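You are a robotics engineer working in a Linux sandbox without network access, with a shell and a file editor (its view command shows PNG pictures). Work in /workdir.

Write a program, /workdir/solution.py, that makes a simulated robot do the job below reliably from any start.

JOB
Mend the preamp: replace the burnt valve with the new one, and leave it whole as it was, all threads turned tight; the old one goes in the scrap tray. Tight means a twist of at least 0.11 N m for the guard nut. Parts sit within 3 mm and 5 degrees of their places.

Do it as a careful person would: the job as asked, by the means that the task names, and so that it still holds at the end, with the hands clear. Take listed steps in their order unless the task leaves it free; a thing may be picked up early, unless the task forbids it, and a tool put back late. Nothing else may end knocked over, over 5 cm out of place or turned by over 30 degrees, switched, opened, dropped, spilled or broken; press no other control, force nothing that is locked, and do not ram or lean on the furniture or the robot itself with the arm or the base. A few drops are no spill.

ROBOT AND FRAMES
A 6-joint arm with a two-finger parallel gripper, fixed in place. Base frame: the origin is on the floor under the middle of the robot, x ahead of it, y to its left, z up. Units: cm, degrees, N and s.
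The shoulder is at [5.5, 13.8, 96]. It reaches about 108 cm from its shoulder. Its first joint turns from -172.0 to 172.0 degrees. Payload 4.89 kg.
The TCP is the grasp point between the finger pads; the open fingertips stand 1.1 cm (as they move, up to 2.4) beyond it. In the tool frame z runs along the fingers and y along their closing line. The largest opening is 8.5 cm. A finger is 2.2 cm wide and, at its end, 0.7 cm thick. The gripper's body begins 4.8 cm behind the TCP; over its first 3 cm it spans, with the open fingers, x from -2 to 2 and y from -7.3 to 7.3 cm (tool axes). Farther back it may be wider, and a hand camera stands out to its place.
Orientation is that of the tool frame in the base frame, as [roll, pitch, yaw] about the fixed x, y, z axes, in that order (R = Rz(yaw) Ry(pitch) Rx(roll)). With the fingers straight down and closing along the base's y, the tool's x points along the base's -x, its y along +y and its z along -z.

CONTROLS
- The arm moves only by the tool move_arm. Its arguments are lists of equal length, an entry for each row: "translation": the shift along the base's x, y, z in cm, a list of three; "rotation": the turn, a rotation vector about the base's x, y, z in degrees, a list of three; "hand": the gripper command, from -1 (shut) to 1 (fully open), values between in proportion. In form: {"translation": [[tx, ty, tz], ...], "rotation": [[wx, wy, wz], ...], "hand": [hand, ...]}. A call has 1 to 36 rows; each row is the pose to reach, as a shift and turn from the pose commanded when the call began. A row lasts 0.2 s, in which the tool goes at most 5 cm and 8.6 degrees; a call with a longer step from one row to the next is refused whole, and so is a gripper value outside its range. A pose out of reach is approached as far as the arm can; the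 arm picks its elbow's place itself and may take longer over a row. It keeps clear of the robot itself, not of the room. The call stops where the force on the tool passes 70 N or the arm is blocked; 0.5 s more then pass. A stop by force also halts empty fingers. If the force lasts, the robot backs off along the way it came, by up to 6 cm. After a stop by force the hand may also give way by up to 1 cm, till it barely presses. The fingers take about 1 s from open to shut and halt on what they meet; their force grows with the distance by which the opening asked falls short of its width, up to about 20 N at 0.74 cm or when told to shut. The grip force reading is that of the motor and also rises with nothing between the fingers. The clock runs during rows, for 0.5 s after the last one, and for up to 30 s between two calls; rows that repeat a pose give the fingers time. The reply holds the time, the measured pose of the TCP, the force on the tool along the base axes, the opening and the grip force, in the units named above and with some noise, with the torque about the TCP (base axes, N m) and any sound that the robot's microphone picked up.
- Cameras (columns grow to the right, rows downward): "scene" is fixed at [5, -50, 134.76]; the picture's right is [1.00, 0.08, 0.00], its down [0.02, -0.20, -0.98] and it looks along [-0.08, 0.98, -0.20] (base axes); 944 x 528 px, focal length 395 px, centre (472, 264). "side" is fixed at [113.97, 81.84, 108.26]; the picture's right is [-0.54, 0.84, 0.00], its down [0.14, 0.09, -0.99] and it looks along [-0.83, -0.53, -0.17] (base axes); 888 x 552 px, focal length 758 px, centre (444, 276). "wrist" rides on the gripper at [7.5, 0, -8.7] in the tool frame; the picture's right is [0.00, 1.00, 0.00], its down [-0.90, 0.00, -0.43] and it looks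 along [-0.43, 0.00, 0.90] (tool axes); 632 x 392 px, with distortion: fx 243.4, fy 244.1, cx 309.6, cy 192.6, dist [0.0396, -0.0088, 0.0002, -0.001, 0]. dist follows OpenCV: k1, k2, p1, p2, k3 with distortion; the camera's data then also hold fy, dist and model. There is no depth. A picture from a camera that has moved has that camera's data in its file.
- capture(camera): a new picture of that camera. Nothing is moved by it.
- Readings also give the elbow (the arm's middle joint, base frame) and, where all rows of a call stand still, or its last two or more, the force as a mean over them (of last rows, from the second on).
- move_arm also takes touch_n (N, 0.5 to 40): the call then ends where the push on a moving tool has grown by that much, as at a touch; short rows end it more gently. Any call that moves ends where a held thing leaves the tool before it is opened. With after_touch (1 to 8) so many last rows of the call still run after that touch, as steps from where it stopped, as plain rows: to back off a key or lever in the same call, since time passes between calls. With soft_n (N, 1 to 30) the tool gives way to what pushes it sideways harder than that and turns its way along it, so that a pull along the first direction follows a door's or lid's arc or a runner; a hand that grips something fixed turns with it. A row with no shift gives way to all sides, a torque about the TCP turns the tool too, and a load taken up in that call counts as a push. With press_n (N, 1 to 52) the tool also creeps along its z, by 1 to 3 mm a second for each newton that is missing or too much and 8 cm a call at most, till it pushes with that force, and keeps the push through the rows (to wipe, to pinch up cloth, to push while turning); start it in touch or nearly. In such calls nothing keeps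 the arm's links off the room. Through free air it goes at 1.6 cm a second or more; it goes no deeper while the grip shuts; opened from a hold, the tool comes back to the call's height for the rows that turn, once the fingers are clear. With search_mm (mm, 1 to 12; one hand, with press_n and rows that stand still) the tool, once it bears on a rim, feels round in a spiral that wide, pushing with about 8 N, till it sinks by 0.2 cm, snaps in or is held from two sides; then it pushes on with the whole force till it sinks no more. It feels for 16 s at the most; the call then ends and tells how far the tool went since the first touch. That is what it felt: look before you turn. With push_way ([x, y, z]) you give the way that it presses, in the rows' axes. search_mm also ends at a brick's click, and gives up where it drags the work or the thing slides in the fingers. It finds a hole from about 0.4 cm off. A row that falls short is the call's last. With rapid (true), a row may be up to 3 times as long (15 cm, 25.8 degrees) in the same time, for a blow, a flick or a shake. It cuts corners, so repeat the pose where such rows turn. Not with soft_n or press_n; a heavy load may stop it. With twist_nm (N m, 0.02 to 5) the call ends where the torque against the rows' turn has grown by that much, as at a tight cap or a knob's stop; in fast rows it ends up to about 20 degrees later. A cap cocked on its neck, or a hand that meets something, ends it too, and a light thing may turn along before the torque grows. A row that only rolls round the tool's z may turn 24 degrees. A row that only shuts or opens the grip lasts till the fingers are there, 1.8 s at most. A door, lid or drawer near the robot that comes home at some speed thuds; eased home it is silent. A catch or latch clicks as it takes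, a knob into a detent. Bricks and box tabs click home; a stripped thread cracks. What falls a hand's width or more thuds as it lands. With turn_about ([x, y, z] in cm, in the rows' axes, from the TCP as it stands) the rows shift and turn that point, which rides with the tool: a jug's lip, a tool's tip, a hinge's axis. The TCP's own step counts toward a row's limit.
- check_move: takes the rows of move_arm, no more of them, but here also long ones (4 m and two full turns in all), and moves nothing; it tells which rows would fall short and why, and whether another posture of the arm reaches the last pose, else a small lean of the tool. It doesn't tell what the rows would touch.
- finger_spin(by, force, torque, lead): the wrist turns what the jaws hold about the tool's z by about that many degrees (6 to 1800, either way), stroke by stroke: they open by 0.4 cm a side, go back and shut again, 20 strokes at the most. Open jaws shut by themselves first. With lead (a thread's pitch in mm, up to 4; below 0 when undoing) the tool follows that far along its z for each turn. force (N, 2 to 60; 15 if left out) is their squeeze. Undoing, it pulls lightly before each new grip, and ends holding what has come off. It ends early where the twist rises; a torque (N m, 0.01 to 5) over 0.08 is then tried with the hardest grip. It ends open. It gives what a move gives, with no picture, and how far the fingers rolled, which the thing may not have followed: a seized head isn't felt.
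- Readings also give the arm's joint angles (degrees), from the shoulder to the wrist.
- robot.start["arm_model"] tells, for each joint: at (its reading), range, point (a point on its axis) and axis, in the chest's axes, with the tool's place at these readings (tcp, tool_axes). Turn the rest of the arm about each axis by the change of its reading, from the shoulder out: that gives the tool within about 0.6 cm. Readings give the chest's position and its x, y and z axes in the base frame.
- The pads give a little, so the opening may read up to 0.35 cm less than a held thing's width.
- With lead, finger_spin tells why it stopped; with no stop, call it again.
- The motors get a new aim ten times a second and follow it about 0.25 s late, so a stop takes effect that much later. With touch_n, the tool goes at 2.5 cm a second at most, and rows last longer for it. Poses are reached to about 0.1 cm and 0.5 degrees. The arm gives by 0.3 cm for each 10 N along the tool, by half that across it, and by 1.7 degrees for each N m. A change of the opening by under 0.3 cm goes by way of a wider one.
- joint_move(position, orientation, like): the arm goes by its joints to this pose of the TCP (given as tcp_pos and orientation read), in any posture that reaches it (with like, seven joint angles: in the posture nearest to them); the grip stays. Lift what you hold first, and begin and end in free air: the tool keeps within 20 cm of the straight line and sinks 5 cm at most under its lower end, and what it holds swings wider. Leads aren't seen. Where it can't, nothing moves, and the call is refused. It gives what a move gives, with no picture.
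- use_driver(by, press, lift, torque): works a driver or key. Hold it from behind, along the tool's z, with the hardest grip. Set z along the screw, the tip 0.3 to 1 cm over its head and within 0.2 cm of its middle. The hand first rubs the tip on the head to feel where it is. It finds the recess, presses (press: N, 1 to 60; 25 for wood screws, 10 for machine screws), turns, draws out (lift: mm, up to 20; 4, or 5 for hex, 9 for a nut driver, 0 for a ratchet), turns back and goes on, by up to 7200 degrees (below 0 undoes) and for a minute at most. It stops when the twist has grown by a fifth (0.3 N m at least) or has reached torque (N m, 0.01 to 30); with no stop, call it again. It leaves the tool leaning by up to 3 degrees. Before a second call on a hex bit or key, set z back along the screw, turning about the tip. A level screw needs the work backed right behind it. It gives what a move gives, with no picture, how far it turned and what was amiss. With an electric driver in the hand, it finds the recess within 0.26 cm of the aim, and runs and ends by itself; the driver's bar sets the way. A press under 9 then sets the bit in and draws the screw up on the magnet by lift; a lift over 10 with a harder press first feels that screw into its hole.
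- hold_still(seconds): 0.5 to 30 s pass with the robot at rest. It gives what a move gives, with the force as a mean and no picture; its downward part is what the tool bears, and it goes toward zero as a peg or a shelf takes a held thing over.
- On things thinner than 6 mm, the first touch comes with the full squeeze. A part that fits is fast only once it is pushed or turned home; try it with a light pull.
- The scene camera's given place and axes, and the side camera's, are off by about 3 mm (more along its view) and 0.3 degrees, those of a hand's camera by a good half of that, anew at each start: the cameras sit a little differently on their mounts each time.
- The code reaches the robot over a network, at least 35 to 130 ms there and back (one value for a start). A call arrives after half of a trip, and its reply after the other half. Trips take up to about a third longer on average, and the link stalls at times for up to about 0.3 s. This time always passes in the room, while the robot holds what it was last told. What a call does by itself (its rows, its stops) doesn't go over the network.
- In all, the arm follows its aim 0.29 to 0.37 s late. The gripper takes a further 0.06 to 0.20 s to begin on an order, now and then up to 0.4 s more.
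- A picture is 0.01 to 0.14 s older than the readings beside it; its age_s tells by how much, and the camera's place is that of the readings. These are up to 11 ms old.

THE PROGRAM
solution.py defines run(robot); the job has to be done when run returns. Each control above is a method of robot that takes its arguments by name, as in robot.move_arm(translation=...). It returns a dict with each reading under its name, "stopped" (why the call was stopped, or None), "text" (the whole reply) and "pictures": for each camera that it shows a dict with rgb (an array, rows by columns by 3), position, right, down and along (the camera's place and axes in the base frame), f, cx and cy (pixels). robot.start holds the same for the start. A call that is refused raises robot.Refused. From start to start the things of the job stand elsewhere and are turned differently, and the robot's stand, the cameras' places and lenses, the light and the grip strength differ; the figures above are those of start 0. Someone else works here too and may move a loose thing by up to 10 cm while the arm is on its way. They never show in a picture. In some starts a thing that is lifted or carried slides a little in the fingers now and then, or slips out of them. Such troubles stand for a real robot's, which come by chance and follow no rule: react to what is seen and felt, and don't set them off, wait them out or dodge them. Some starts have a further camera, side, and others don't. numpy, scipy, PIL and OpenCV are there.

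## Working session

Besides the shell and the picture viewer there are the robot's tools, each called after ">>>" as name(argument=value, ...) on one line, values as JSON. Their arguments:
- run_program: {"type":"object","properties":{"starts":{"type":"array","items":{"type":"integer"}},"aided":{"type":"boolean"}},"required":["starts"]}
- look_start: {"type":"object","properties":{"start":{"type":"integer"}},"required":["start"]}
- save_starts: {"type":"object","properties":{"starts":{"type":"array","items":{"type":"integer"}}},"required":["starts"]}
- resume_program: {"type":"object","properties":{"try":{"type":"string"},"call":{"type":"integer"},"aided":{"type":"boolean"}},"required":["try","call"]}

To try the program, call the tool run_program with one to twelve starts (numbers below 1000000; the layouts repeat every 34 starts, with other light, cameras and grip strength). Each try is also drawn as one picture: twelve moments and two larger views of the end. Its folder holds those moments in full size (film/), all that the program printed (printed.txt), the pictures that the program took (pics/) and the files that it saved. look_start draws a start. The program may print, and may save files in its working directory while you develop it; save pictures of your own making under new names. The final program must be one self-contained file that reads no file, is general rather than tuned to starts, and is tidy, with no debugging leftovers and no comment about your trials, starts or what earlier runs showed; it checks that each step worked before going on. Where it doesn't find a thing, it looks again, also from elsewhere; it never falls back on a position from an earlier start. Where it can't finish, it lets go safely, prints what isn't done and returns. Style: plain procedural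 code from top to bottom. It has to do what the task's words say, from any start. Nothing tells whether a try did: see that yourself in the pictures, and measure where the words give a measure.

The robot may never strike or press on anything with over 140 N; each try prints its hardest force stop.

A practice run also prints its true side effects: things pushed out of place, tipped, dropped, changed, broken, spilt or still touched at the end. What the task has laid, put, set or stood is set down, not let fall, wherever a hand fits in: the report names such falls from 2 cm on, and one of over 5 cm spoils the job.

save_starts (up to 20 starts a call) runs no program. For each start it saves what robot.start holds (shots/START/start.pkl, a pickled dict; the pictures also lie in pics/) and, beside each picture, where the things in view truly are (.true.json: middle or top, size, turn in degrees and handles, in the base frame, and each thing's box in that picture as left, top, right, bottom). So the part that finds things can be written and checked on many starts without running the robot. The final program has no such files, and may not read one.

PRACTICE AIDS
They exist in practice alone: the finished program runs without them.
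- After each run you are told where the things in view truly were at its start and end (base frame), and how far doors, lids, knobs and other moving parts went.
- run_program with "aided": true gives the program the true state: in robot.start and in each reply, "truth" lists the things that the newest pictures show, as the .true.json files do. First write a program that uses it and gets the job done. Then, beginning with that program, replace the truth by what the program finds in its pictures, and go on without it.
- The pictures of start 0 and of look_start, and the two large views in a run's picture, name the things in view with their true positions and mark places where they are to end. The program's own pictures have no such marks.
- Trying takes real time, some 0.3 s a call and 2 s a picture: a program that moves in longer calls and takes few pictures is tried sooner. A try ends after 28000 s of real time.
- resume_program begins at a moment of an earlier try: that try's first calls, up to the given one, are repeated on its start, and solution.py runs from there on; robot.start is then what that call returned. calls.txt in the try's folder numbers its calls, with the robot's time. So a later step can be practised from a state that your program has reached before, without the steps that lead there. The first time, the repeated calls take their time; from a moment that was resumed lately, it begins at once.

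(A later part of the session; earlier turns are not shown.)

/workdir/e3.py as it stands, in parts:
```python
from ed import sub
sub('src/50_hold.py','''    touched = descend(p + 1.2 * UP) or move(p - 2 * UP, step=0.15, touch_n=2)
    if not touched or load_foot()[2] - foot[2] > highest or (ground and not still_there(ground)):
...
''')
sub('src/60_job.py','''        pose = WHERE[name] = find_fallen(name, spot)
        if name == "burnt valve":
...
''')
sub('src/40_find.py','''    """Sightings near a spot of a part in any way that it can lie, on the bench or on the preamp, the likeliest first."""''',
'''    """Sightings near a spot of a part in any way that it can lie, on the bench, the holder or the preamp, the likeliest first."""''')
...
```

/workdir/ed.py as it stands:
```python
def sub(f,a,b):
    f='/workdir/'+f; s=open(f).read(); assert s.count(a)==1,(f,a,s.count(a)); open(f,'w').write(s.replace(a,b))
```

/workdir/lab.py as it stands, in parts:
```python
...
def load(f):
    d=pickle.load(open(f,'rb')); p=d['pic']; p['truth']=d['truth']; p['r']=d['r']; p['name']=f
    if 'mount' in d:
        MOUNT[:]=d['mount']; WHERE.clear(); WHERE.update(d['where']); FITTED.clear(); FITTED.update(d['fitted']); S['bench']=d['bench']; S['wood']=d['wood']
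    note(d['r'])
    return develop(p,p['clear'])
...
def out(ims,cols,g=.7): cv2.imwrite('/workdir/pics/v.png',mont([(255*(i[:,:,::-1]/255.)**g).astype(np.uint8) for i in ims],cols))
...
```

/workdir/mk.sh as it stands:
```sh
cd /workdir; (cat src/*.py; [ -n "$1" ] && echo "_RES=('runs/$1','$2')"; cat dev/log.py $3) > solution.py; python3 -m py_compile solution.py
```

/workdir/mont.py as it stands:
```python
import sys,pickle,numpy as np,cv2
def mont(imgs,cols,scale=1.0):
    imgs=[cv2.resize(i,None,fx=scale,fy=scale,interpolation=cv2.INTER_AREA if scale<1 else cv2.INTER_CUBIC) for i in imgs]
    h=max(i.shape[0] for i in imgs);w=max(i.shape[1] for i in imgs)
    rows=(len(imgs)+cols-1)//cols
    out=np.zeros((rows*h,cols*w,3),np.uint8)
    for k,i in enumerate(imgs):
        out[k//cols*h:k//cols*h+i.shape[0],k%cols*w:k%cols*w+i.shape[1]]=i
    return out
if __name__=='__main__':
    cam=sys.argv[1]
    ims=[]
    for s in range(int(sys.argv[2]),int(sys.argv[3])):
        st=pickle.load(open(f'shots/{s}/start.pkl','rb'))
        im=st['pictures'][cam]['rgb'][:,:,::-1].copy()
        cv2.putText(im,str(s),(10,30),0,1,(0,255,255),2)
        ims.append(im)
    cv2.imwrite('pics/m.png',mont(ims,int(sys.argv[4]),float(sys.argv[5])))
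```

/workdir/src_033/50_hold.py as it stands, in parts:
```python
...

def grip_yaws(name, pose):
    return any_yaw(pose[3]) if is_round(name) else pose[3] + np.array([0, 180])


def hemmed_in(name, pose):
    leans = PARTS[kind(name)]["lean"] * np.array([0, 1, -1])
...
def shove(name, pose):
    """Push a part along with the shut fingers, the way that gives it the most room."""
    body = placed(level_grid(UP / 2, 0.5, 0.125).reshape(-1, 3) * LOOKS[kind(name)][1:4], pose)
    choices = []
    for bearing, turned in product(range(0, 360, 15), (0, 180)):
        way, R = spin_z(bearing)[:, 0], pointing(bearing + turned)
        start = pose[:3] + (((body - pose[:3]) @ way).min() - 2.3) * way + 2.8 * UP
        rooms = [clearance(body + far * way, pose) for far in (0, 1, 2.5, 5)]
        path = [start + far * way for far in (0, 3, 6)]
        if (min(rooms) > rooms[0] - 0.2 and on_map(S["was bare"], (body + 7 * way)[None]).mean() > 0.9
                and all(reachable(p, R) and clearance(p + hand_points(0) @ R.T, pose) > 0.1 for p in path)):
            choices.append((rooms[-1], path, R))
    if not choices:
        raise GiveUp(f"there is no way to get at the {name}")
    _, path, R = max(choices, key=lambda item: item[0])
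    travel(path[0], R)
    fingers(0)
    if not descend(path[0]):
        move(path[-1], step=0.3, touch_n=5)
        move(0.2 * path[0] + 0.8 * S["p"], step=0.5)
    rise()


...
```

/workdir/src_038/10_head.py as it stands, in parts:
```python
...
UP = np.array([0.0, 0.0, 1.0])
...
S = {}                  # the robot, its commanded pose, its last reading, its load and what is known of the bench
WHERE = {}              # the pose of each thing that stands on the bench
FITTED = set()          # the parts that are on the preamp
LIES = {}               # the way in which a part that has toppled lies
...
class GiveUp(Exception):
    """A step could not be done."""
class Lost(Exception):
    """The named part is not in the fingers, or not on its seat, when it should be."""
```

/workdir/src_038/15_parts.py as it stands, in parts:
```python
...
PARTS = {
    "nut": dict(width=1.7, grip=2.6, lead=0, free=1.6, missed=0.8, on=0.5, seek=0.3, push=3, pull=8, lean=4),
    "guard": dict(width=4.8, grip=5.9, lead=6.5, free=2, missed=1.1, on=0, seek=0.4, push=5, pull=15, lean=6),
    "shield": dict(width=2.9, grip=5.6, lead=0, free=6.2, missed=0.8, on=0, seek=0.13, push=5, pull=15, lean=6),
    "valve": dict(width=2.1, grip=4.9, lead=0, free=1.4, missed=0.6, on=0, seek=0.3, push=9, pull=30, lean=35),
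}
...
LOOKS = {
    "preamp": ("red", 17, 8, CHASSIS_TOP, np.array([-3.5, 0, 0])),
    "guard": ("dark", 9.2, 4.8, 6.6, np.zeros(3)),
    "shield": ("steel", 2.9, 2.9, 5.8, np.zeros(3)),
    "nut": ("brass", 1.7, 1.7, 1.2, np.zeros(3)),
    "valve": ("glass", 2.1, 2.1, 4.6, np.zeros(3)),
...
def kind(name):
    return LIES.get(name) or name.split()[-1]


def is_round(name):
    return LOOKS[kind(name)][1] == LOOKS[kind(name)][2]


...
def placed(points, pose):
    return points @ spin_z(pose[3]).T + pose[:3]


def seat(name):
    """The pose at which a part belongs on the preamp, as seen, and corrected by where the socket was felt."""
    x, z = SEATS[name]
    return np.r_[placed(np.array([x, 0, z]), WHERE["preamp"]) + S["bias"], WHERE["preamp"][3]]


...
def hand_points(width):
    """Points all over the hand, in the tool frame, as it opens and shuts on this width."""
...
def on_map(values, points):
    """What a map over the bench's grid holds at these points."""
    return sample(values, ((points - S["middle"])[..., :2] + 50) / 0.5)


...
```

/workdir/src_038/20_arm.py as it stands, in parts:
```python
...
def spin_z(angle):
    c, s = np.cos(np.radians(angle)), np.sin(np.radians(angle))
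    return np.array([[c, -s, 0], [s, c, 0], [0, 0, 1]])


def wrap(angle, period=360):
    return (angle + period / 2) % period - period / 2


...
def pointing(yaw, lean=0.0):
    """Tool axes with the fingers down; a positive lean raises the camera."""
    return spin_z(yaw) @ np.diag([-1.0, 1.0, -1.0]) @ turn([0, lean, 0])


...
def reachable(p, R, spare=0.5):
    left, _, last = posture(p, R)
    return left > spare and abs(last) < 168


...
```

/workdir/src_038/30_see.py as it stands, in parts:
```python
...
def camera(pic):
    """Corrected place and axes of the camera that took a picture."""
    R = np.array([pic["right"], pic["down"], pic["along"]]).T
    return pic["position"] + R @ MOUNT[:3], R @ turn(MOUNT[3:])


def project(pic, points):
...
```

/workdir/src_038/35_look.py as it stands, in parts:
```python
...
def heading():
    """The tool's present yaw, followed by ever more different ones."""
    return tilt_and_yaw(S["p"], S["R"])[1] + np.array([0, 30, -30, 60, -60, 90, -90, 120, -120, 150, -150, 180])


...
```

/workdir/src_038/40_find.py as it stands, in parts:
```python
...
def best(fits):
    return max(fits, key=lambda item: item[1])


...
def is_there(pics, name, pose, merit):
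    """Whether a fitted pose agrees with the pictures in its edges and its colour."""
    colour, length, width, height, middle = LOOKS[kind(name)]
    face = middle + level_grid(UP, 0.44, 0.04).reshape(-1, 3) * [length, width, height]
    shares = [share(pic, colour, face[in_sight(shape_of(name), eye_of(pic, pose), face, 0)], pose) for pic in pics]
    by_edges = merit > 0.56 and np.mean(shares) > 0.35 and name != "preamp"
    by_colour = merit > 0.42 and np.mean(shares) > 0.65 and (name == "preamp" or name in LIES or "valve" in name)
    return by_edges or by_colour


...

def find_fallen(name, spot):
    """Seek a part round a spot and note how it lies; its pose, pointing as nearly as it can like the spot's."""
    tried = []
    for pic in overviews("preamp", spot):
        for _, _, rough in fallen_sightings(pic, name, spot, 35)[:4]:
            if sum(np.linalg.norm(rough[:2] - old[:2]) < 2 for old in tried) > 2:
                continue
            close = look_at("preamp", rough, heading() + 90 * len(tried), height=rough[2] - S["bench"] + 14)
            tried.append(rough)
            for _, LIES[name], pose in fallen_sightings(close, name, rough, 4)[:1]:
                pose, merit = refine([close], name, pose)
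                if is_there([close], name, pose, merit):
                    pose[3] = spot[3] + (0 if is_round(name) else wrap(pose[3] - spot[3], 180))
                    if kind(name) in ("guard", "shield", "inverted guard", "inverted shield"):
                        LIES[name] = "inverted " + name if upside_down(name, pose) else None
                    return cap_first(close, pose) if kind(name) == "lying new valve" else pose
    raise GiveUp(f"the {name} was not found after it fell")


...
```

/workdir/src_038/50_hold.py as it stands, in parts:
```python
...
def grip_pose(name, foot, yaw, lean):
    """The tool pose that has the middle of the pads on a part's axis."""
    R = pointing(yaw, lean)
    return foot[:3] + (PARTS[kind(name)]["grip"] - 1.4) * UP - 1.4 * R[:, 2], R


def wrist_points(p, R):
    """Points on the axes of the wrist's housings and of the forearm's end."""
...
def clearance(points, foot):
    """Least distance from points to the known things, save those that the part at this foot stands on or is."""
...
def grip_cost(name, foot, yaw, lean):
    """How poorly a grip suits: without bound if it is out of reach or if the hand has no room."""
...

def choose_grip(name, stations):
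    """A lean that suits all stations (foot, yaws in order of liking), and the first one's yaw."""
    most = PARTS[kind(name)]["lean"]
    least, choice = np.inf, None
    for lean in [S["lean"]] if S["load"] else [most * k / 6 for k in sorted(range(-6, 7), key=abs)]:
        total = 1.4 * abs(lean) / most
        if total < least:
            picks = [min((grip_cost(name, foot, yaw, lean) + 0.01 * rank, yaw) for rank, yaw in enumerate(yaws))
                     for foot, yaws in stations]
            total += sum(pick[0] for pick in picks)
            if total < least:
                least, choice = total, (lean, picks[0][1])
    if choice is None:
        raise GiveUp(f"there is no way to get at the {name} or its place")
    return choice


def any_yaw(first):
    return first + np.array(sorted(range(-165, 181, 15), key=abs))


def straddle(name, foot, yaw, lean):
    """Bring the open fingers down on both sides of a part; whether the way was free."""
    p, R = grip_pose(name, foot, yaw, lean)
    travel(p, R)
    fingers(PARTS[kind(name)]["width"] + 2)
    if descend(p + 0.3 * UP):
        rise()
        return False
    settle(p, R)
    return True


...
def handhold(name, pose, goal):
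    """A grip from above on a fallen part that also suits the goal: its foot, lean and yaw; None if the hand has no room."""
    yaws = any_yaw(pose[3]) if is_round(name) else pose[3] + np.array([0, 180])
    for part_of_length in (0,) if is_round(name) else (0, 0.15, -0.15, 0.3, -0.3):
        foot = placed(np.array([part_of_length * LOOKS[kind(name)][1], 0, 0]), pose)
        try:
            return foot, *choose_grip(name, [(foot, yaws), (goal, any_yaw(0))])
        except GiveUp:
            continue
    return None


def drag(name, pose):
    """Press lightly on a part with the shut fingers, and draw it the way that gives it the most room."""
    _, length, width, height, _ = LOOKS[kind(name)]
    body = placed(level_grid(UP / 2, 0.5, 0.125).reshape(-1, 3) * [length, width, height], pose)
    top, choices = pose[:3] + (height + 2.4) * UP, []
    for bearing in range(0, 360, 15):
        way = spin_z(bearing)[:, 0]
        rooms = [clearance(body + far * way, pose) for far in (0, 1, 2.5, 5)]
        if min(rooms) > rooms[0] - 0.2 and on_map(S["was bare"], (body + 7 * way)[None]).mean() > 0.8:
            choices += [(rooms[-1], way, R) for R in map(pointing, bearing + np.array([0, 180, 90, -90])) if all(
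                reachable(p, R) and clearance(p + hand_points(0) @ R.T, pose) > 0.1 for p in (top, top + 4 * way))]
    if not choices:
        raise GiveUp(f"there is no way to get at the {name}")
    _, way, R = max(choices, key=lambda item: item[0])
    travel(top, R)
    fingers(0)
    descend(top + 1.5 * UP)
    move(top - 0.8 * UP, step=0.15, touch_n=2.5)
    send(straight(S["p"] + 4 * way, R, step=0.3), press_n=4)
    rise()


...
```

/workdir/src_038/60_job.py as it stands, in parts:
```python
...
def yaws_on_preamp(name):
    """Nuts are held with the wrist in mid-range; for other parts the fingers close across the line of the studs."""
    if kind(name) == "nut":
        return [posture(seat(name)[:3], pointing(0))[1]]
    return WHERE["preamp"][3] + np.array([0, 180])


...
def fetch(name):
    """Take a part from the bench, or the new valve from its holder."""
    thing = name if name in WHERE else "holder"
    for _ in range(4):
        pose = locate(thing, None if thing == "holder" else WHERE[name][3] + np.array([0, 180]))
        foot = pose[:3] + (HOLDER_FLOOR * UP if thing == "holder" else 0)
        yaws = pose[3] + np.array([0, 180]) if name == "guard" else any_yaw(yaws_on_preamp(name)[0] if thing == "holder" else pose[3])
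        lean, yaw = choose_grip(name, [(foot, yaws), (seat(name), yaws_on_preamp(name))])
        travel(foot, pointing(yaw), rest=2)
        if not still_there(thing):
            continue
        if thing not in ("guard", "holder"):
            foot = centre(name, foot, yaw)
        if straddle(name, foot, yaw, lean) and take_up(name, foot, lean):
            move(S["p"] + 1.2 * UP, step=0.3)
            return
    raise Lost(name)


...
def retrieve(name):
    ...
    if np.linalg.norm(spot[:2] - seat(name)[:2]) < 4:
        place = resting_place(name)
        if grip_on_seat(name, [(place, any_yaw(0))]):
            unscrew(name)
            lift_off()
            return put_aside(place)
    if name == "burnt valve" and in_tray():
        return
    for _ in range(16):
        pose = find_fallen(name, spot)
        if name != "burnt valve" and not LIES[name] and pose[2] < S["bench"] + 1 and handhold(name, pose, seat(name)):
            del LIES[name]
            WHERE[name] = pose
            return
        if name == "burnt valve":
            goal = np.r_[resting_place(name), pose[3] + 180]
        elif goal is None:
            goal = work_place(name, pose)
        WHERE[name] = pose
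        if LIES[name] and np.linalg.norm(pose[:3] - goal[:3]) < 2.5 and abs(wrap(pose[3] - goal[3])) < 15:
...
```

```bash
cd /workdir && python3 - <<'E'
from ed import sub
# B
sub('src/40_find.py','''    by_colour = merit > 0.42 and np.mean(shares) > 0.65 and (name == "preamp" or name in LIES or "valve" in name)
    return by_edges or by_colour''','''    by_colour = merit > 0.42 and np.mean(shares) > 0.65 and (name == "preamp" or name in LIES or "valve" in name)
    return by_edges or by_colour and pose[2] < S["bench"] + 2''')
sub('src/40_find.py','''def find_fallen(name, spot):
    """Seek a part round a spot and note how it lies; its pose, pointing as nearly as it can like the spot's."""
    tried = []
''','''def find_fallen(name, spot, in_vain):
    """Seek a part round a spot and note how it lies; its pose, pointing as nearly as it can like the spot's.

    Places where it has been reached for in vain count against a sighting.
    """
    tried = list(in_vain)
''')
sub('src/40_find.py','heading() + 90 * len(tried), height','heading() + 90 * (len(tried) - len(in_vain)), height')
sub('src/60_job.py','''        pose = find_fallen(name, spot)
        if name != "burnt valve" and not LIES[name] and pose[2] < S["bench"] + 1 and handhold(name, pose, seat(name)):
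''','''        pose = find_fallen(name, spot, in_vain)
        in_vain = in_vain + [pose] if np.linalg.norm(pose[:3] - former) < 1 else []
        former = pose[:3]
        at_hand = best_grip(name, [(pose, grip_yaws(name, pose)), (seat(name), any_yaw(0))])
        if name != "burnt valve" and not LIES[name] and pose[2] < S["bench"] + 1 and at_hand:
''')
sub('src/60_job.py','''    for _ in range(16):
        pose = find''','''    in_vain, former = [], np.zeros(3)
    for _ in range(16):
        pose = find''')
# C
sub('src/50_hold.py','''def choose_grip(name, stations):
    """A lean that suits all stations (foot, yaws in order of liking), and the first one's yaw."""
    most = PARTS[kind(name)]["lean"]
''','''def best_grip(name, stations, most=0):
    """A lean that suits all stations (foot, yaws in order of liking), and the first one's yaw; None if there is none."""
    most = max(most, PARTS[kind(name)]["lean"])
''')
sub('src/50_hold.py','''                least, choice = total, (lean, picks[0][1])
    if choice is None:
''','''                least, choice = total, (lean, picks[0][1])
    return choice


def choose_grip(name, stations):
    choice = best_grip(name, stations)
    if choice is None:
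''')
sub('src/50_hold.py','''def straddle(''','''def grip_yaws(name, pose):
    return any_yaw(pose[3]) if is_round(name) else pose[3] + np.array([0, 180])


def straddle(''')
sub('src/50_hold.py','''    yaws = any_yaw(pose[3]) if is_round(name) else pose[3] + np.array([0, 180])
    for part_of_length in (0,) if is_round(name) else (0, 0.15, -0.15, 0.3, -0.3):
        foot = placed(np.array([part_of_length * LOOKS[kind(name)][1], 0, 0]), pose)
        try:
            return foot, *choose_grip(name, [(foot, yaws), (goal, any_yaw(0))])
        except GiveUp:
            continue
    return None
''','''    length = LOOKS[kind(name)][1]
    for aside in (0, 0.7) if is_round(name) else (0, 0.15 * length, max(0.3 * length, 0.7)):
        for yaw in grip_yaws(name, pose):
            foot = pose[:3] + aside * spin_z(yaw)[:, 0]
            grip = best_grip(name, [(foot, [yaw, yaw + 180] if aside else grip_yaws(name, pose)), (goal, any_yaw(0))], most=12)
            if grip:
                return foot, *grip
    return None
''')
E
grep -n "def clearance" -A 10 src/50_hold.py; python3 fl.py runs/038_start13 | tail -12; grep -n "fallen \[" runs/038_start13/log.txt | tail -2; ls runs/038_start13 | tail -30
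```

```text
19:def clearance(points, foot):
20-    """Least distance from points to the known things, save those that the part at this foot stands on or is."""
21-    least = np.inf
22-    for name, pose in WHERE.items():
23-        local, own = ((q - pose[:3]) @ spin_z(pose[3]) for q in (points, foot[:3]))
24-        for low, high in solids(shape_of(name)):
25-            if (own[:2] < low[:2]).any() or (own[:2] > high[:2]).any():
26-                least = min(least, np.linalg.norm(local - np.clip(local, low, high), axis=1).min())
27-    return least
28-
29-
##### runs/038_start13
   852.3 !!! FORCED offset
   859.6 feel_in 1.38 -> False
   1318.6 !!! DROP outer nut at [2.06 -4.63 11.72]
        TRUE [([75.9, 41.4, 87.1], -7.0, 0), ([80.4, 36.5, 76.6], -45.0, 180)]
   1328.9 find_fallen [80.3 36.42 76. 69.5 ]
   1328.9 !!! GiveUp there is no way to get at the outer nut or its place
   1347.7 work_place outer nut [80.3 36.42 76. 69.5 ] -> [89.42 18.43 76. -116.57]
   1347.7 !!! GiveUp there is no way to get at the outer nut or its place
   1347.7 !!! GiveUp there is no way to get at the outer nut
350: 1322.8         fallen ['1.23 lying nut [ 80.4  36.2  76.  128.9]', '1.17 None [80.3 36.1 76.   0. ]', '0.90 lying nut [74.  42.8 79.9 96.6]', '0.64 None [74.1 42.8 79.9  0. ]'] TRUE [([75.9, 41.4, 87.1], -7.0, 0), ([80.4, 36.5, 76.6], -45.0, 180)]
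352: 1328.9         fallen ['1.40 None [80.3 36.5 76.   0. ]', '1.25 lying nut [ 80.4  36.4  76.  131.3]'] TRUE [([75.9, 41.4, 87.1], -7.0, 0), ([80.4, 36.5, 76.6], -45.0, 180)]
059_preamp.pkl
060_nut.pkl
061_nut.pkl
062_preamp.pkl
063_preamp.pkl
064_preamp.pkl
065_nut.pkl
066_nut.pkl
067_preamp.pkl
068_preamp.pkl
069_None.pkl
070_None.pkl
calls.txt
film
film.png
log.txt
pics
printed.txt
solution.py
state_put_on:guard.pk
state_put_on:inner nut.pk
state_put_on:new valve.pk
state_put_on:outer nut.pk
state_put_on:shield.pk
state_survey.pk
state_take_off:burnt valve.pk
state_take_off:guard.pk
state_take_off:inner nut.pk
state_take_off:outer nut.pk
state_take_off:shield.pk
```

```bash
cd /workdir && python3 - <<'E'
from ed import sub
sub('src/50_hold.py','''    length = LOOKS[kind(name)][1]
    for aside in (0, 0.7) if is_round(name) else (0, 0.15 * length, max(0.3 * length, 0.7)):
        for yaw in grip_yaws(name, pose):
            foot = pose[:3] + aside * spin_z(yaw)[:, 0]
            grip = best_grip(name, [(foot, [yaw, yaw + 180] if aside else grip_yaws(name, pose)), (goal, any_yaw(0))], most=12)
            if grip:
                return foot, *grip
    return None
''','''    yaws, length = grip_yaws(name, pose), LOOKS[kind(name)][1]
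    asides = [0.7] if is_round(name) else [0.15 * length, max(0.3 * length, 0.7)]
    off_middle = [(pose[:3] + far * spin_z(yaw)[:, 0], [yaw, yaw + 180]) for far in asides for yaw in yaws]
    for station in [(pose[:3], yaws), *off_middle]:
        grip = best_grip(name, [station, (goal, any_yaw(0))], most=12)
        if grip:
            return station[0], *grip
    return None
''')
sub('src/60_job.py','''        yaws = pose[3] + np.array([0, 180]) if name == "guard" else any_yaw(yaws_on_preamp(name)[0] if thing == "holder" else pose[3])
''','''        yaws = any_yaw(yaws_on_preamp(name)[0]) if thing == "holder" else grip_yaws(name, pose)
''')
E
cat lab.py | head -40
```

```text
import pickle,glob,numpy as np,cv2,time
np.set_printoptions(precision=3,suppress=True,linewidth=170)
for f in sorted(glob.glob('/workdir/src/*.py')): exec(compile(open(f).read(),f,'exec'),globals())
from mont import mont
S.update(base=np.array([5.98,0,95.99]),span=81.704,side=13.4,wrist=10.0,hand=24.2,load=None,stocked=True,loose=False,bias=0)
def load(f):
    d=pickle.load(open(f,'rb')); p=d['pic']; p['truth']=d['truth']; p['r']=d['r']; p['name']=f
    if 'mount' in d:
        MOUNT[:]=d['mount']; WHERE.clear(); WHERE.update(d['where']); FITTED.clear(); FITTED.update(d['fitted']); S['bench']=d['bench']; S['wood']=d['wood']
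    note(d['r'])
    return develop(p,p['clear'])
def T(p,name): return [t for t in p['truth'] if t['name']==name]
def out(ims,cols,g=.7): cv2.imwrite('/workdir/pics/v.png',mont([(255*(i[:,:,::-1]/255.)**g).astype(np.uint8) for i in ims],cols))
def draw(pose,size=300,txt=''):
    found,left=S['dbg']; ims=[]
    for p,pts,uv,n,w in found:
        q=project(p,placed(pts,pose)); c=(q.max(0)+q.min(0))/2; h=np.abs(q-c).max()*1.15+10; o=c-h; s=size/h/2
        im=cv2.warpAffine(p['rgb'],np.array([[s,0,-o[0]*s],[0,s,-o[1]*s]]),(size,size),flags=cv2.INTER_CUBIC)
        for a,b,ww in zip(q,uv,w):
            cv2.circle(im,tuple(((a-o)*s*16).astype(int)),16,(0,255,0) if ww>.3 and np.linalg.norm(a-b)<.5 else (255,0,0) if ww>.3 else (0,0,255),-1,cv2.LINE_AA,4)
        cv2.putText(im,txt,(3,14),0,.45,(255,255,0),1); ims.append(im)
    return ims
```

```bash
cd /workdir && cat > t34.py <<'E'
from lab import *
p=load('runs/038_start13/068_preamp.pkl'); S['middle']=WHERE['preamp'][:3]
print(WHERE, FITTED)
name='outer nut'; goal=np.array([89.42,18.43,76,-116.57])
for way in (None,'lying nut'):
  LIES[name]=way
  for x in (-10,-6,-2,2,4):
    for y in (-4.85,4.85,-5.2):
        pose=np.r_[placed(np.array([x,y,0]),WHERE['preamp']),WHERE['preamp'][3]+(0 if way else 70)]
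        WHERE[name]=pose; t=time.time()
        g=handhold(name,pose,goal); print(way,x,y,None if g is None else ((g[0]-pose[:3])@spin_z(WHERE['preamp'][3]),g[1],wrap(g[2]-WHERE['preamp'][3])),round(time.time()-t,1))
E
python3 t34.py
```

```text
Still running in the background as job /tmp/bash_jobs.1000/c898ee01b1b0 (pid 9741).
```

```bash
kill -- -$(cat /tmp/bash_jobs.1000/c898ee01b1b0/pid); cat /tmp/bash_jobs.1000/c898ee01b1b0/stdout; uptime; nproc
```

```text
 04:05:22 up 12:13,  0 users,  load average: 1.00, 0.90, 0.81
2
```

```bash
cd /workdir && python3 - <<'E'
from ed import sub
sub('src/50_hold.py','''        total = 1.4 * abs(lean) / most
        if total < least:
            picks = [min((grip_cost(name, foot, yaw, lean) + 0.01 * rank, yaw) for rank, yaw in enumerate(yaws))
                     for foot, yaws in stations]
            total += sum(pick[0] for pick in picks)
            if total < least:
                least, choice = total, (lean, picks[0][1])
''','''        total, picks = 1.4 * abs(lean) / most, []
        for foot, yaws in stations:
            if total < least:
                picks.append(min((grip_cost(name, foot, yaw, lean) + 0.01 * rank, yaw) for rank, yaw in enumerate(yaws)))
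                total += picks[-1][0]
        if total < least:
            least, choice = total, (lean, picks[0][1])
''')
E
sed -i 's/for x in (-10,-6,-2,2,4)/for x in (-10,-2,4)/; s/(-4.85,4.85,-5.2)/(-4.85,4.85)/' t34.py; timeout 400 python3 -u t34.py
```

```text
{'preamp': array([79.421, 41.429, 76.   ,  1.385]), 'holder': array([85.375, 31.986, 76.   , 24.972]), 'tray': array([ 61.863,  51.68 ,  76.   , 125.176])} {'inner nut', 'guard', 'new valve', 'shield'}
None -10 -4.85 None 5.0
None -10 4.85 None 5.0
None -2 -4.85 None 5.0
None -2 4.85 None 6.1
None 4 -4.85 None 5.1
None 4 4.85 None 4.0
lying nut -10 -4.85 None 0.8
lying nut -10 4.85 None 0.7
lying nut -2 -4.85 None 0.7
lying nut -2 4.85 None 0.7
lying nut 4 -4.85 None 0.7
lying nut 4 4.85 None 0.5
```

```bash
cd /workdir && cat > t35.py <<'E'
from lab import *
p=load('runs/038_start13/068_preamp.pkl'); S['middle']=WHERE['preamp'][:3]
name='outer nut'; goal=np.array([89.42,18.43,76,-116.57]); LIES[name]=None
print([round(grip_cost(name,goal,y,0),2) for y in any_yaw(0)])
P=WHERE['preamp']
for x,y in ((-2,-4.85),(-10,-4.85),(4,4.85)):
  pose=np.r_[placed(np.array([x,y,0]),P),0]; WHERE[name]=pose
  for yaw in (90,-90):
    for lean in (-24,-18,-12,0,12,18,24):
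        foot=pose[:3]+0.7*np.sign(y)*spin_z(P[3])[:,1]
        p,R=grip_pose(name,foot,P[3]+yaw,lean); h=hand_points(1.7)
        d=[clearance(p+(q@R.T)[None],foot) for q in h[::3]]
        print(x,y,yaw,lean,reachable(p+1.2*UP,R,.15),round(clearance(wrist_points(p,R),foot),1),round(clearance(p+h@R.T,foot),2),h[::3][np.argmin(d)], grip_cost(name,foot,P[3]+yaw,lean))
E
timeout 400 python3 -u t35.py
```

```text
[np.float64(0.0), np.float64(0.0), np.float64(0.0), np.float64(0.0), np.float64(0.0), np.float64(0.0), np.float64(0.0), np.float64(0.0), np.float64(0.0), np.float64(0.0), np.float64(0.0), np.float64(0.0), np.float64(0.0), np.float64(0.0), np.float64(0.0), np.float64(0.0), np.float64(0.0), np.float64(0.0), np.float64(0.0), np.float64(0.0), np.float64(0.0), inf, np.float64(0.0), inf]
-2 -4.85 90 -24 True 19.5 0.1 [-1.15 -1.8   2.4 ] inf
-2 -4.85 90 -18 True 18.7 0.16 [-1.15  1.8   2.4 ] inf
-2 -4.85 90 -12 True 17.7 0.23 [-1.15 -1.8   2.4 ] 3.81834429498492
-2 -4.85 90 0 True 15.8 0.0 [-4.    -6.327 -7.8  ] inf
-2 -4.85 90 12 True 14.6 0.0 [-1.15 -0.85 -1.4 ] inf
-2 -4.85 90 18 True 14.0 0.0 [-1.15 -0.85 -1.4 ] inf
-2 -4.85 90 24 True 13.5 0.0 [-1.15 -0.85 -1.4 ] inf
-2 -4.85 -90 -24 True 13.5 0.0 [ 1.15 -0.85 -1.4 ] inf
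-2 -4.85 -90 -18 True 14.0 0.0 [ 1.15 -0.85 -1.4 ] inf
-2 -4.85 -90 -12 True 14.6 0.0 [ 1.15 -0.85 -1.4 ] inf
-2 -4.85 -90 0 True 15.8 0.0 [ 4.    -0.487 -7.8  ] inf
-2 -4.85 -90 12 True 17.7 0.17 [ 7.088 -1.667 -8.   ] inf
-2 -4.85 -90 18 True 18.7 0.16 [ 1.15 -1.8   2.4 ] inf
-2 -4.85 -90 24 True 19.5 0.1 [1.15 1.8  2.4 ] inf
-10 -4.85 90 -24 True 20.3 0.1 [-1.15 -1.8   2.4 ] inf
-10 -4.85 90 -18 True 19.4 0.16 [-1.15  1.8   2.4 ] inf
-10 -4.85 90 -12 True 18.5 0.23 [-1.15 -1.8   2.4 ] 3.8183442949849224
-10 -4.85 90 0 True 16.8 0.0 [-4.    -6.327 -7.8  ] inf
-10 -4.85 90 12 True 15.6 0.0 [-1.15 -0.85 -1.4 ] inf
-10 -4.85 90 18 True 15.0 0.0 [-1.15 -0.85 -1.4 ] inf
-10 -4.85 90 24 True 14.6 0.0 [-1.15 -0.85 -1.4 ] inf
-10 -4.85 -90 -24 True 14.6 0.0 [ 1.15 -0.85 -1.4 ] inf
-10 -4.85 -90 -18 True 15.0 0.0 [ 1.15 -0.85 -1.4 ] inf
-10 -4.85 -90 -12 True 15.6 0.0 [ 1.15 -0.85 -1.4 ] inf
-10 -4.85 -90 0 True 16.8 0.0 [ 3.111  6.327 -7.8  ] inf
-10 -4.85 -90 12 True 18.5 0.23 [1.15 1.8  2.4 ] 3.8183442949849224
-10 -4.85 -90 18 True 19.4 0.16 [ 1.15 -1.8   2.4 ] inf
-10 -4.85 -90 24 True 20.3 0.1 [1.15 1.8  2.4 ] inf
4 4.85 90 -24 True 13.5 0.0 [ 1.15 -0.85 -1.4 ] inf
4 4.85 90 -18 True 13.7 0.0 [ 1.15 -0.85 -1.4 ] inf
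4 4.85 90 -12 True 14.1 0.0 [ 1.15 -0.85 -1.4 ] inf
4 4.85 90 0 True 15.2 0.0 [ 4.    -0.487 -7.8  ] inf
4 4.85 90 12 False 15.5 0.23 [1.15 1.8  2.4 ] inf
4 4.85 90 18 False 15.4 0.16 [1.15 1.8  2.4 ] inf
4 4.85 90 24 False 15.2 0.1 [1.15 1.8  2.4 ] inf
4 4.85 -90 -24 False 15.2 0.1 [-1.15 -1.8   2.4 ] inf
4 4.85 -90 -18 False 15.4 0.16 [-1.15 -1.8   2.4 ] inf
4 4.85 -90 -12 False 15.5 0.23 [-1.15 -1.8   2.4 ] inf
4 4.85 -90 0 True 15.2 0.0 [-4.    -6.327 -7.8  ] inf
4 4.85 -90 12 True 14.1 0.0 [-1.15 -0.85 -1.4 ] inf
4 4.85 -90 18 True 13.7 0.0 [-1.15 -0.85 -1.4 ] inf
4 4.85 -90 24 True 13.5 0.0 [-1.15 -0.85 -1.4 ] inf
```

```bash
cd /workdir && python3 - <<'E'
from ed import sub
sub('src/50_hold.py','''    top, choices = pose[:3] + (height + 2.4) * UP, []
    for bearing in range(0, 360, 15):
        way = spin_z(bearing)[:, 0]
        rooms = [clearance(body + far * way, pose) for far in (0, 1, 2.5, 5)]
        if min(rooms) > rooms[0] - 0.2 and on_map(S["was bare"], (body + 7 * way)[None]).mean() > 0.8:
            choices += [(rooms[-1], way, R) for R in map(pointing, bearing + np.array([0, 180, 90, -90])) if all(
                reachable(p, R) and clearance(p + hand_points(0) @ R.T, pose) > 0.1 for p in (top, top + 4 * way))]
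    if not choices:
        raise GiveUp(f"there is no way to get at the {name}")
    _, way, R = max(choices, key=lambda item: item[0])
''','''    choices = []
    for bearing in any_yaw(WHERE["preamp"][3]):
        way = spin_z(bearing)[:, 0]
        rooms = [clearance(body + far * way, pose) for far in (0, 1, 2.5, 5)]
        if min(rooms) < rooms[0] - 0.2 or on_map(S["was bare"], (body + 7 * way)[None]).mean() < 0.8:
            continue
        for yaw, lean in ((0, 0), (180, 0), (90, 0), (-90, 0), (0, 15), (180, -15)):
            R = pointing(bearing + yaw, lean)
            top = pose[:3] + height * UP + 0.04 * abs(lean) * way - 2.4 * R[:, 2]
            if all(reachable(p, R) and clearance(p + hand_points(0) @ R.T, pose) > 0.1 for p in (top, top + 4 * way)):
                choices.append((rooms[-1] - 0.1 * abs(lean), way, top, R))
    if not choices:
        raise GiveUp(f"there is no way to get at the {name}")
    _, way, top, R = best(choices)
''')
sub('src/50_hold.py','''    _, way, top, R = best(choices)
''','''    _, way, top, R = max(choices, key=lambda item: item[0])
''')
sub('src/50_hold.py','''    yaws, length = grip_yaws(name, pose), LOOKS[kind(name)][1]
    asides = [0.7] if is_round(name) else [0.15 * length, max(0.3 * length, 0.7)]
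    off_middle = [(pose[:3] + far * spin_z(yaw)[:, 0], [yaw, yaw + 180]) for far in asides for yaw in yaws]
    for station in [(pose[:3], yaws), *off_middle]:
''','''    if is_round(name):
        shifts = [(0.75, WHERE["preamp"][3] + yaw) for yaw in (90, -90, 0, 180)]
    else:
        shifts = [(part * LOOKS[kind(name)][1], pose[3]) for part in (0.15, -0.15, 0.3, -0.3)]
    off_middle = [(pose[:3] + far * spin_z(yaw)[:, 0], [yaw, yaw + 180]) for far, yaw in shifts]
    for station in [(pose[:3], grip_yaws(name, pose)), *off_middle]:
''')
E
cat >> t34.py <<'E'
        if g is None:
            S['was bare']=np.ones((201,201),np.float32)
            def travel(p,R): print('    drag',(p-pose[:3])@spin_z(WHERE['preamp'][3]),R[:,2]); raise Lost('x')
            import lab; lab.travel=travel
            try: drag(name,pose)
            except Lost: pass
            except GiveUp as e: print('   ',e)
E
timeout 400 python3 -u t34.py
```

```text
{'preamp': array([79.421, 41.429, 76.   ,  1.385]), 'holder': array([85.375, 31.986, 76.   , 24.972]), 'tray': array([ 61.863,  51.68 ,  76.   , 125.176])} {'new valve', 'guard', 'inner nut', 'shield'}
None -10 -4.85 (array([-0.  , -0.75,  0.  ]), 6.0, np.float64(-90.0)) 2.3
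None -10 4.85 (array([0.  , 0.75, 0.  ]), 6.0, np.float64(90.0)) 2.2
None -2 -4.85 (array([-0.  , -0.75,  0.  ]), -12.0, np.float64(90.0)) 2.4
None -2 4.85 (array([0.  , 0.75, 0.  ]), -12.0, np.float64(-89.99999999999994)) 2.2
None 4 -4.85 (array([-0.  , -0.75,  0.  ]), 6.0, np.float64(-90.0)) 2.3
None 4 4.85 (array([0.  , 0.75, 0.  ]), 6.0, np.float64(90.0)) 1.7
lying nut -10 -4.85 None 0.8
    drag [-0.    -1.221  3.958] [-0.006  0.259 -0.966]
lying nut -10 4.85 None 0.8
    there is no way to get at the outer nut
lying nut -2 -4.85 None 1.0
    drag [-0.    -1.221  3.958] [-0.006  0.259 -0.966]
lying nut -2 4.85 None 0.9
    drag [0.    1.221 3.958] [ 0.006 -0.259 -0.966]
lying nut 4 -4.85 None 0.8
    there is no way to get at the outer nut
lying nut 4 4.85 None 0.6
    there is no way to get at the outer nut
```

```bash
cd /workdir && python3 - <<'E'
from ed import sub
sub('src/60_job.py','''        lean, yaw = choose_grip(name, [(foot, yaws), (seat(name), yaws_on_preamp(name))])
        travel(foot''','''        grip = best_grip(name, [(foot, yaws), (seat(name), yaws_on_preamp(name))])
        if grip is None:
            break
        lean, yaw = grip
        travel(foot''')
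E
tail -25 runs/038_start13/calls.txt | cut -c1-150; grep -n "STEP\|DROP" runs/038_start13/log.txt | tail -3
```

```text
403 1295.2 s move_arm
404 1296.9 s move_arm
405 1299.5 s move_arm
406 1302.6 s move_arm
407 1303.9 s move_arm
408 1309.6 s move_arm
409 1310.7 s move_arm
410 1312.7 s move_arm
411 1314.4 s move_arm
412 1318.6 s move_arm
413 1319.7 s move_arm
414 1320.6 s move_arm
415 1322.8 s move_arm
416 1322.8 s capture
417 1328.9 s move_arm
418 1328.9 s capture
419 1339.2 s move_arm
420 1341.0 s move_arm
421 1343.9 s move_arm
422 1344.0 s capture
423 1345.0 s move_arm
424 1347.7 s move_arm
425 1347.8 s capture
426 1354.5 s move_arm
427 1355.4 s move_arm
284:  991.2 === STEP put_on:inner nut call 330 real 1040
322: 1260.2 === STEP put_on:outer nut call 389 real 1249
347: 1318.6 !!! DROP outer nut at [ 2.06 -4.63 11.72]
```

```bash
cd /workdir && ./mk.sh 038_start13 "put_on:outer nut"
```

```text
(no output)
```

>>> resume_program(try="038_start13", call=414, aided=true)

```text
start 13: the program ran to its end; ended at 1556 s after 96 calls; force stops 0; side effects: none; picture: runs/039_start13/film.png
truly, at the start (base frame, cm): valve preamp middle [76.0, 41.0, 81.6], turned 1.0 degrees; valve shield middle [79.5, 41.5, 82.8], turned 1.0 degrees; valve guard middle [79.5, 41.5, 83.2], turned 1.0 degrees; new valve middle [85.5, 32.1, 79.2], turned -65.0 degrees; guard nut middle [75.9, 41.4, 87.1], turned 1.0 degrees; guard nut middle [83.1, 41.5, 87.1], turned 1.0 degrees; scrap top [62.0, 51.8, 76.4], turned -55.0 degrees
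truly, at the end (base frame, cm): valve preamp middle [76.0, 40.9, 81.6], turned 1.0 degrees; valve shield middle [79.5, 41.3, 82.8], turned 13.0 degrees; valve guard middle [79.4, 41.4, 83.2], turned 0.0 degrees; new valve middle [79.5, 41.4, 82.7], turned -53.0 degrees; guard nut middle [75.9, 41.3, 87.1], turned -10.0 degrees; guard nut middle [79.7, 34.8, 76.9], turned 88.0 degrees; burnt valve middle [61.9, 51.7, 79.0], turned 1.0 degrees; scrap top [62.0, 51.8, 76.4], turned -55.0 degrees
truly, parts that move: tool drawer slides from 0 (shut) to 320 (open) mm: 0 at the start, 0 to 0 on the way, 0 at the end; cleaning cupboard door turns from 0 (shut) to 100 (open) degrees: 0 at the start, 0 to 0 on the way, 0 at the end
Stopped: the outer nut was not found after it fell. Not done: put on the outer nut.
t 1556.2 real 244
```

```bash
cd /workdir && cut -c1-260 runs/039_start13/log.txt | head -90
```

```text
 1321.1 === STEP put_on:outer nut call 389 real 0
 1325.1       pic 063_preamp 
 1331.9       pic 064_preamp 
 1331.9         refine preamp [-0.01 -0.08  0.   -0.45] 0.67
 1331.9         share red 0.91 53
 1331.9         share red 0.97 48
 1331.9     is_there [pic pic] preamp [79.41 41.35 76.    0.94] 0.67 -> True
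 1331.9   inspect preamp -> [79.41 41.35 76.    0.94]
 1331.9 locate preamp -> [79.42 41.43 76.    1.38]
 1339.8       pic 065_nut 
 1339.8         refine outer nut [ 1.3 -0.2  0.   0. ] 0.03
 1339.8         share brass 0.0 529
 1339.8     is_there [pic] outer nut [ 80.04  27.2   76.   170.1 ] 0.03 -> False
 1339.8   inspect outer nut -> None
 1342.1       pic 066_nut 
 1344.6       pic 067_nut 
 1344.6         refine outer nut [-0.02  0.17  0.    0.  ] 0.3
 1344.6         share brass 0.44 529
 1344.6     is_there [pic] outer nut [79.79 33.95 76.    0.  ] 0.30 -> False
 1344.6   inspect outer nut -> None
 1354.4       pic 068_nut 
 1364.0       pic 069_nut 
 1364.0         refine outer nut [-0.09  0.15  0.    0.  ] 0.31
 1364.0         share brass 0.45 529
 1364.0     is_there [pic] outer nut [79.52 33.96 76.    0.  ] 0.31 -> False
 1364.0   inspect outer nut -> None
 1371.2       pic 070_nut 
 1377.1       pic 071_nut 
 1381.1       pic 072_nut 
 1386.4       pic 073_nut 
 1390.5       pic 074_nut 
 1394.2       pic 075_nut 
 1400.6       pic 076_nut 
 1400.6 !!! Lost outer nut
 1404.4       pic 077_preamp 
 1404.4         fallen ['1.48 lying nut [ 79.5  33.9  76.  106.5]', '1.25 None [79.3 34.4 76.   0. ]', '0.63 None [75.1 46.5 76.   0. ]', '0.53 lying nut [75.8 44.4 79.9 95.3]'] TRUE [([75.9, 41.3, 87.1], -10.0, 0), ([79.7, 34.8, 76.9], 88.0, 90)]
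 1409.5       pic 078_preamp 
 1409.5         fallen ['1.25 lying nut [79.9 34.9 76.  90.7]', '1.12 None [79.9 34.8 76.   0. ]'] TRUE [([75.9, 41.3, 87.1], -10.0, 0), ([79.7, 34.8, 76.9], 88.0, 90)]
 1409.5         refine outer nut [-0.66  1.01  0.    0.81] 0.69
 1409.5         share brass 0.23 529
 1409.5     is_there [pic] outer nut [79.26 35.96 76.   91.53] 0.69 -> False
 1414.9       pic 079_preamp 
 1414.9         fallen ['1.28 lying nut [79.9 34.8 76.  90.5]', '1.17 None [79.6 35.  76.   0. ]'] TRUE [([75.9, 41.3, 87.1], -10.0, 0), ([79.7, 34.8, 76.9], 88.0, 90)]
 1414.9         refine outer nut [-0.62  1.17  0.    0.56] 0.95
 1414.9         share brass 0.14 529
 1414.9     is_there [pic] outer nut [79.26 35.99 76.   91.05] 0.95 -> False
 1423.7       pic 080_preamp 
 1423.7         fallen [] TRUE [([75.9, 41.3, 87.1], -10.0, 0), ([79.7, 34.8, 76.9], 88.0, 90)]
 1434.9       pic 081_preamp 
 1434.9         fallen [] TRUE [([75.9, 41.3, 87.1], -10.0, 0), ([79.7, 34.8, 76.9], 88.0, 90)]
 1446.4       pic 082_preamp 
 1446.4         fallen ['1.33 lying nut [79.3 34.2 76.  88. ]', '1.08 None [79.3 34.  76.   0. ]'] TRUE [([75.9, 41.3, 87.1], -10.0, 0), ([79.7, 34.8, 76.9], 88.0, 90)]
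 1450.8       pic 083_preamp 
 1450.8         fallen ['1.16 lying nut [79.9 34.1 76.  89.2]', '1.01 None [79.5 34.8 76.   0. ]'] TRUE [([75.9, 41.3, 87.1], -10.0, 0), ([79.7, 34.8, 76.9], 88.0, 90)]
 1450.8         refine outer nut [-0.06  0.87  0.    0.36] 0.55
 1450.8         share brass 0.46 529
 1450.8     is_there [pic] outer nut [79.85 34.99 76.   89.58] 0.55 -> False
 1459.9       pic 084_preamp 
 1459.9         fallen ['1.68 lying nut [79.6 34.  76.  17. ]', '1.36 None [79.5 33.8 76.   0. ]', '0.93 lying nut [75.2 46.3 76.  82.7]', '0.68 None [74.8 46.4 76.   0. ]'] TRUE [([75.9, 41.3, 87.1], -10.0, 0), ([79.7, 34.8, 76.9], 88.0, 90)]
 1466.0       pic 085_preamp 
 1466.0         fallen [] TRUE [([75.9, 41.3, 87.1], -10.0, 0), ([79.7, 34.8, 76.9], 88.0, 90)]
 1474.6       pic 086_preamp 
 1474.6         fallen [] TRUE [([75.9, 41.3, 87.1], -10.0, 0), ([79.7, 34.8, 76.9], 88.0, 90)]
 1480.6       pic 087_preamp 
 1480.6         fallen ['1.26 None [79.7 34.9 76.   0. ]', '1.09 lying nut [79.7 35.5 76.  70.3]'] TRUE [([75.9, 41.3, 87.1], -10.0, 0), ([79.7, 34.8, 76.9], 88.0, 90)]
 1487.1       pic 088_preamp 
 1487.1         fallen ['1.44 lying nut [79.5 34.7 76.  88.3]', '1.16 None [78.9 34.8 76.   0. ]', '1.02 lying nut [78.5 47.8 76.  48.3]', '0.98 lying nut [78.5 49.2 76.  89.6]'] TRUE [([75.9, 41.3, 87.1], -10.0, 0), ([79.7, 34.8, 76.9], 88.0, 90)]
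 1494.0       pic 089_preamp 
 1494.0         fallen [] TRUE [([75.9, 41.3, 87.1], -10.0, 0), ([79.7, 34.8, 76.9], 88.0, 90)]
 1497.1       pic 090_preamp 
 1497.1         fallen [] TRUE [([75.9, 41.3, 87.1], -10.0, 0), ([79.7, 34.8, 76.9], 88.0, 90)]
 1505.6       pic 091_preamp 
 1505.6         fallen ['1.27 lying nut [ 79.7  35.   76.  168. ]', '1.14 lying nut [85.5 38.4 76.   3.2]', '1.10 lying nut [ 86.6  38.6  76.  161.6]', '1.06 None [79.6 35.4 76.   0. ]'] TRUE [([75.9, 41.3, 87.1], -10.0, 0), ([79.7, 34.8, 76.9], 88.0, 90)]
 1512.7       pic 092_preamp 
 1512.7         fallen [] TRUE [([75.9, 41.3, 87.1], -10.0, 0), ([79.7, 34.8, 76.9], 88.0, 90)]
 1522.2       pic 093_preamp 
 1522.2         fallen [] TRUE [([75.9, 41.3, 87.1], -10.0, 0), ([79.7, 34.8, 76.9], 88.0, 90)]
 1529.6       pic 094_preamp 
 1529.6         fallen ['1.33 lying nut [79.1 35.2 76.  41.6]', '1.16 None [79.  34.6 76.   0. ]', '0.72 lying nut [78.  33.9 76.  59.6]', '0.60 None [78.3 34.5 76.   0. ]'] TRUE [([75.9, 41.3, 87.1], -10.0, 0), ([79.7, 34.8, 76.9], 88.0, 90)]
 1536.1       pic 095_preamp 
 1536.1         fallen ['1.25 lying nut [78.5 34.8 76.  22.8]', '1.13 None [79.6 35.4 76.   0. ]', '1.11 lying nut [ 79.9  38.9  79.9 174. ]'] TRUE [([75.9, 41.3, 87.1], -10.0, 0), ([79.7, 34.8, 76.9], 88.0, 90)]
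 1543.3       pic 096_preamp 
 1543.3         fallen [] TRUE [([75.9, 41.3, 87.1], -10.0, 0), ([79.7, 34.8, 76.9], 88.0, 90)]
 1550.9       pic 097_preamp 
 1550.9         fallen ['1.47 lying nut [79.3 33.7 76.  89. ]', '1.10 lying nut [79.3 33.3 76.  89.1]', '0.98 None [79.2 33.4 76.   0. ]', '0.94 None [79.3 34.3 76.   0. ]'] TRUE [([75.9, 41.3, 87.1], -10.0, 0), ([79.7, 34.8, 76.9], 88.0, 90)]
 1550.9 !!! GiveUp the outer nut was not found after it fell
 1556.2 END [ 0.16  0.13  0.16  0.11 -0.   -0.18] 76.0
```

```bash
cd /workdir && cat > t36.py <<'E'
from lab import *
ims=[]
for k in ('067_nut','078_preamp','079_preamp','083_preamp','085_preamp','088_preamp','089_preamp','092_preamp'):
    p=load(f'runs/039_start13/{k}.pkl')
    c=project(p,np.array([79.7,34.8,76.9])); o=c-45; s=4
    im=cv2.warpAffine(p['rgb'],np.array([[s,0,-o[0]*s],[0,s,-o[1]*s]]),(360,360),flags=cv2.INTER_CUBIC)
    cv2.circle(im,(180,180),3,(0,255,0),-1); ims.append(im)
    print([t for t in p['truth'] if 'nut' in t['name']][-1], camera(p)[0])
out(ims,4)
E
python3 t36.py
```

```text
{'name': 'guard nut', 'centre': [79.7, 34.8, 76.9], 'size': [1.7, 1.7, 1.2], 'yaw': 88.0, 'tilt': 90, 'foot_top_z': [75.8, 77.9]} [79.246 33.605 99.865]
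{'name': 'guard nut', 'centre': [79.7, 34.8, 76.9], 'size': [1.7, 1.7, 1.2], 'yaw': 88.0, 'tilt': 90, 'foot_top_z': [75.8, 77.9]} [79.533 34.075 99.855]
{'name': 'guard nut', 'centre': [79.7, 34.8, 76.9], 'size': [1.7, 1.7, 1.2], 'yaw': 88.0, 'tilt': 90, 'foot_top_z': [75.8, 77.9]} [79.055 34.563 99.925]
{'name': 'guard nut', 'centre': [79.7, 34.8, 76.9], 'size': [1.7, 1.7, 1.2], 'yaw': 88.0, 'tilt': 90, 'foot_top_z': [75.8, 77.9]} [79.385 33.936 99.906]
{'name': 'guard nut', 'centre': [79.7, 34.8, 76.9], 'size': [1.7, 1.7, 1.2], 'yaw': 88.0, 'tilt': 90, 'foot_top_z': [75.8, 77.9]} [74.717 46.224 99.866]
{'name': 'guard nut', 'centre': [79.7, 34.8, 76.9], 'size': [1.7, 1.7, 1.2], 'yaw': 88.0, 'tilt': 90, 'foot_top_z': [75.8, 77.9]} [ 66.291  16.363 118.845]
{'name': 'guard nut', 'centre': [79.7, 34.8, 76.9], 'size': [1.7, 1.7, 1.2], 'yaw': 88.0, 'tilt': 90, 'foot_top_z': [75.8, 77.9]} [78.623 47.619 99.804]
{'name': 'guard nut', 'centre': [79.7, 34.8, 76.9], 'size': [1.7, 1.7, 1.2], 'yaw': 88.0, 'tilt': 90, 'foot_top_z': [75.8, 77.9]} [85.024 38.347 99.965]
```

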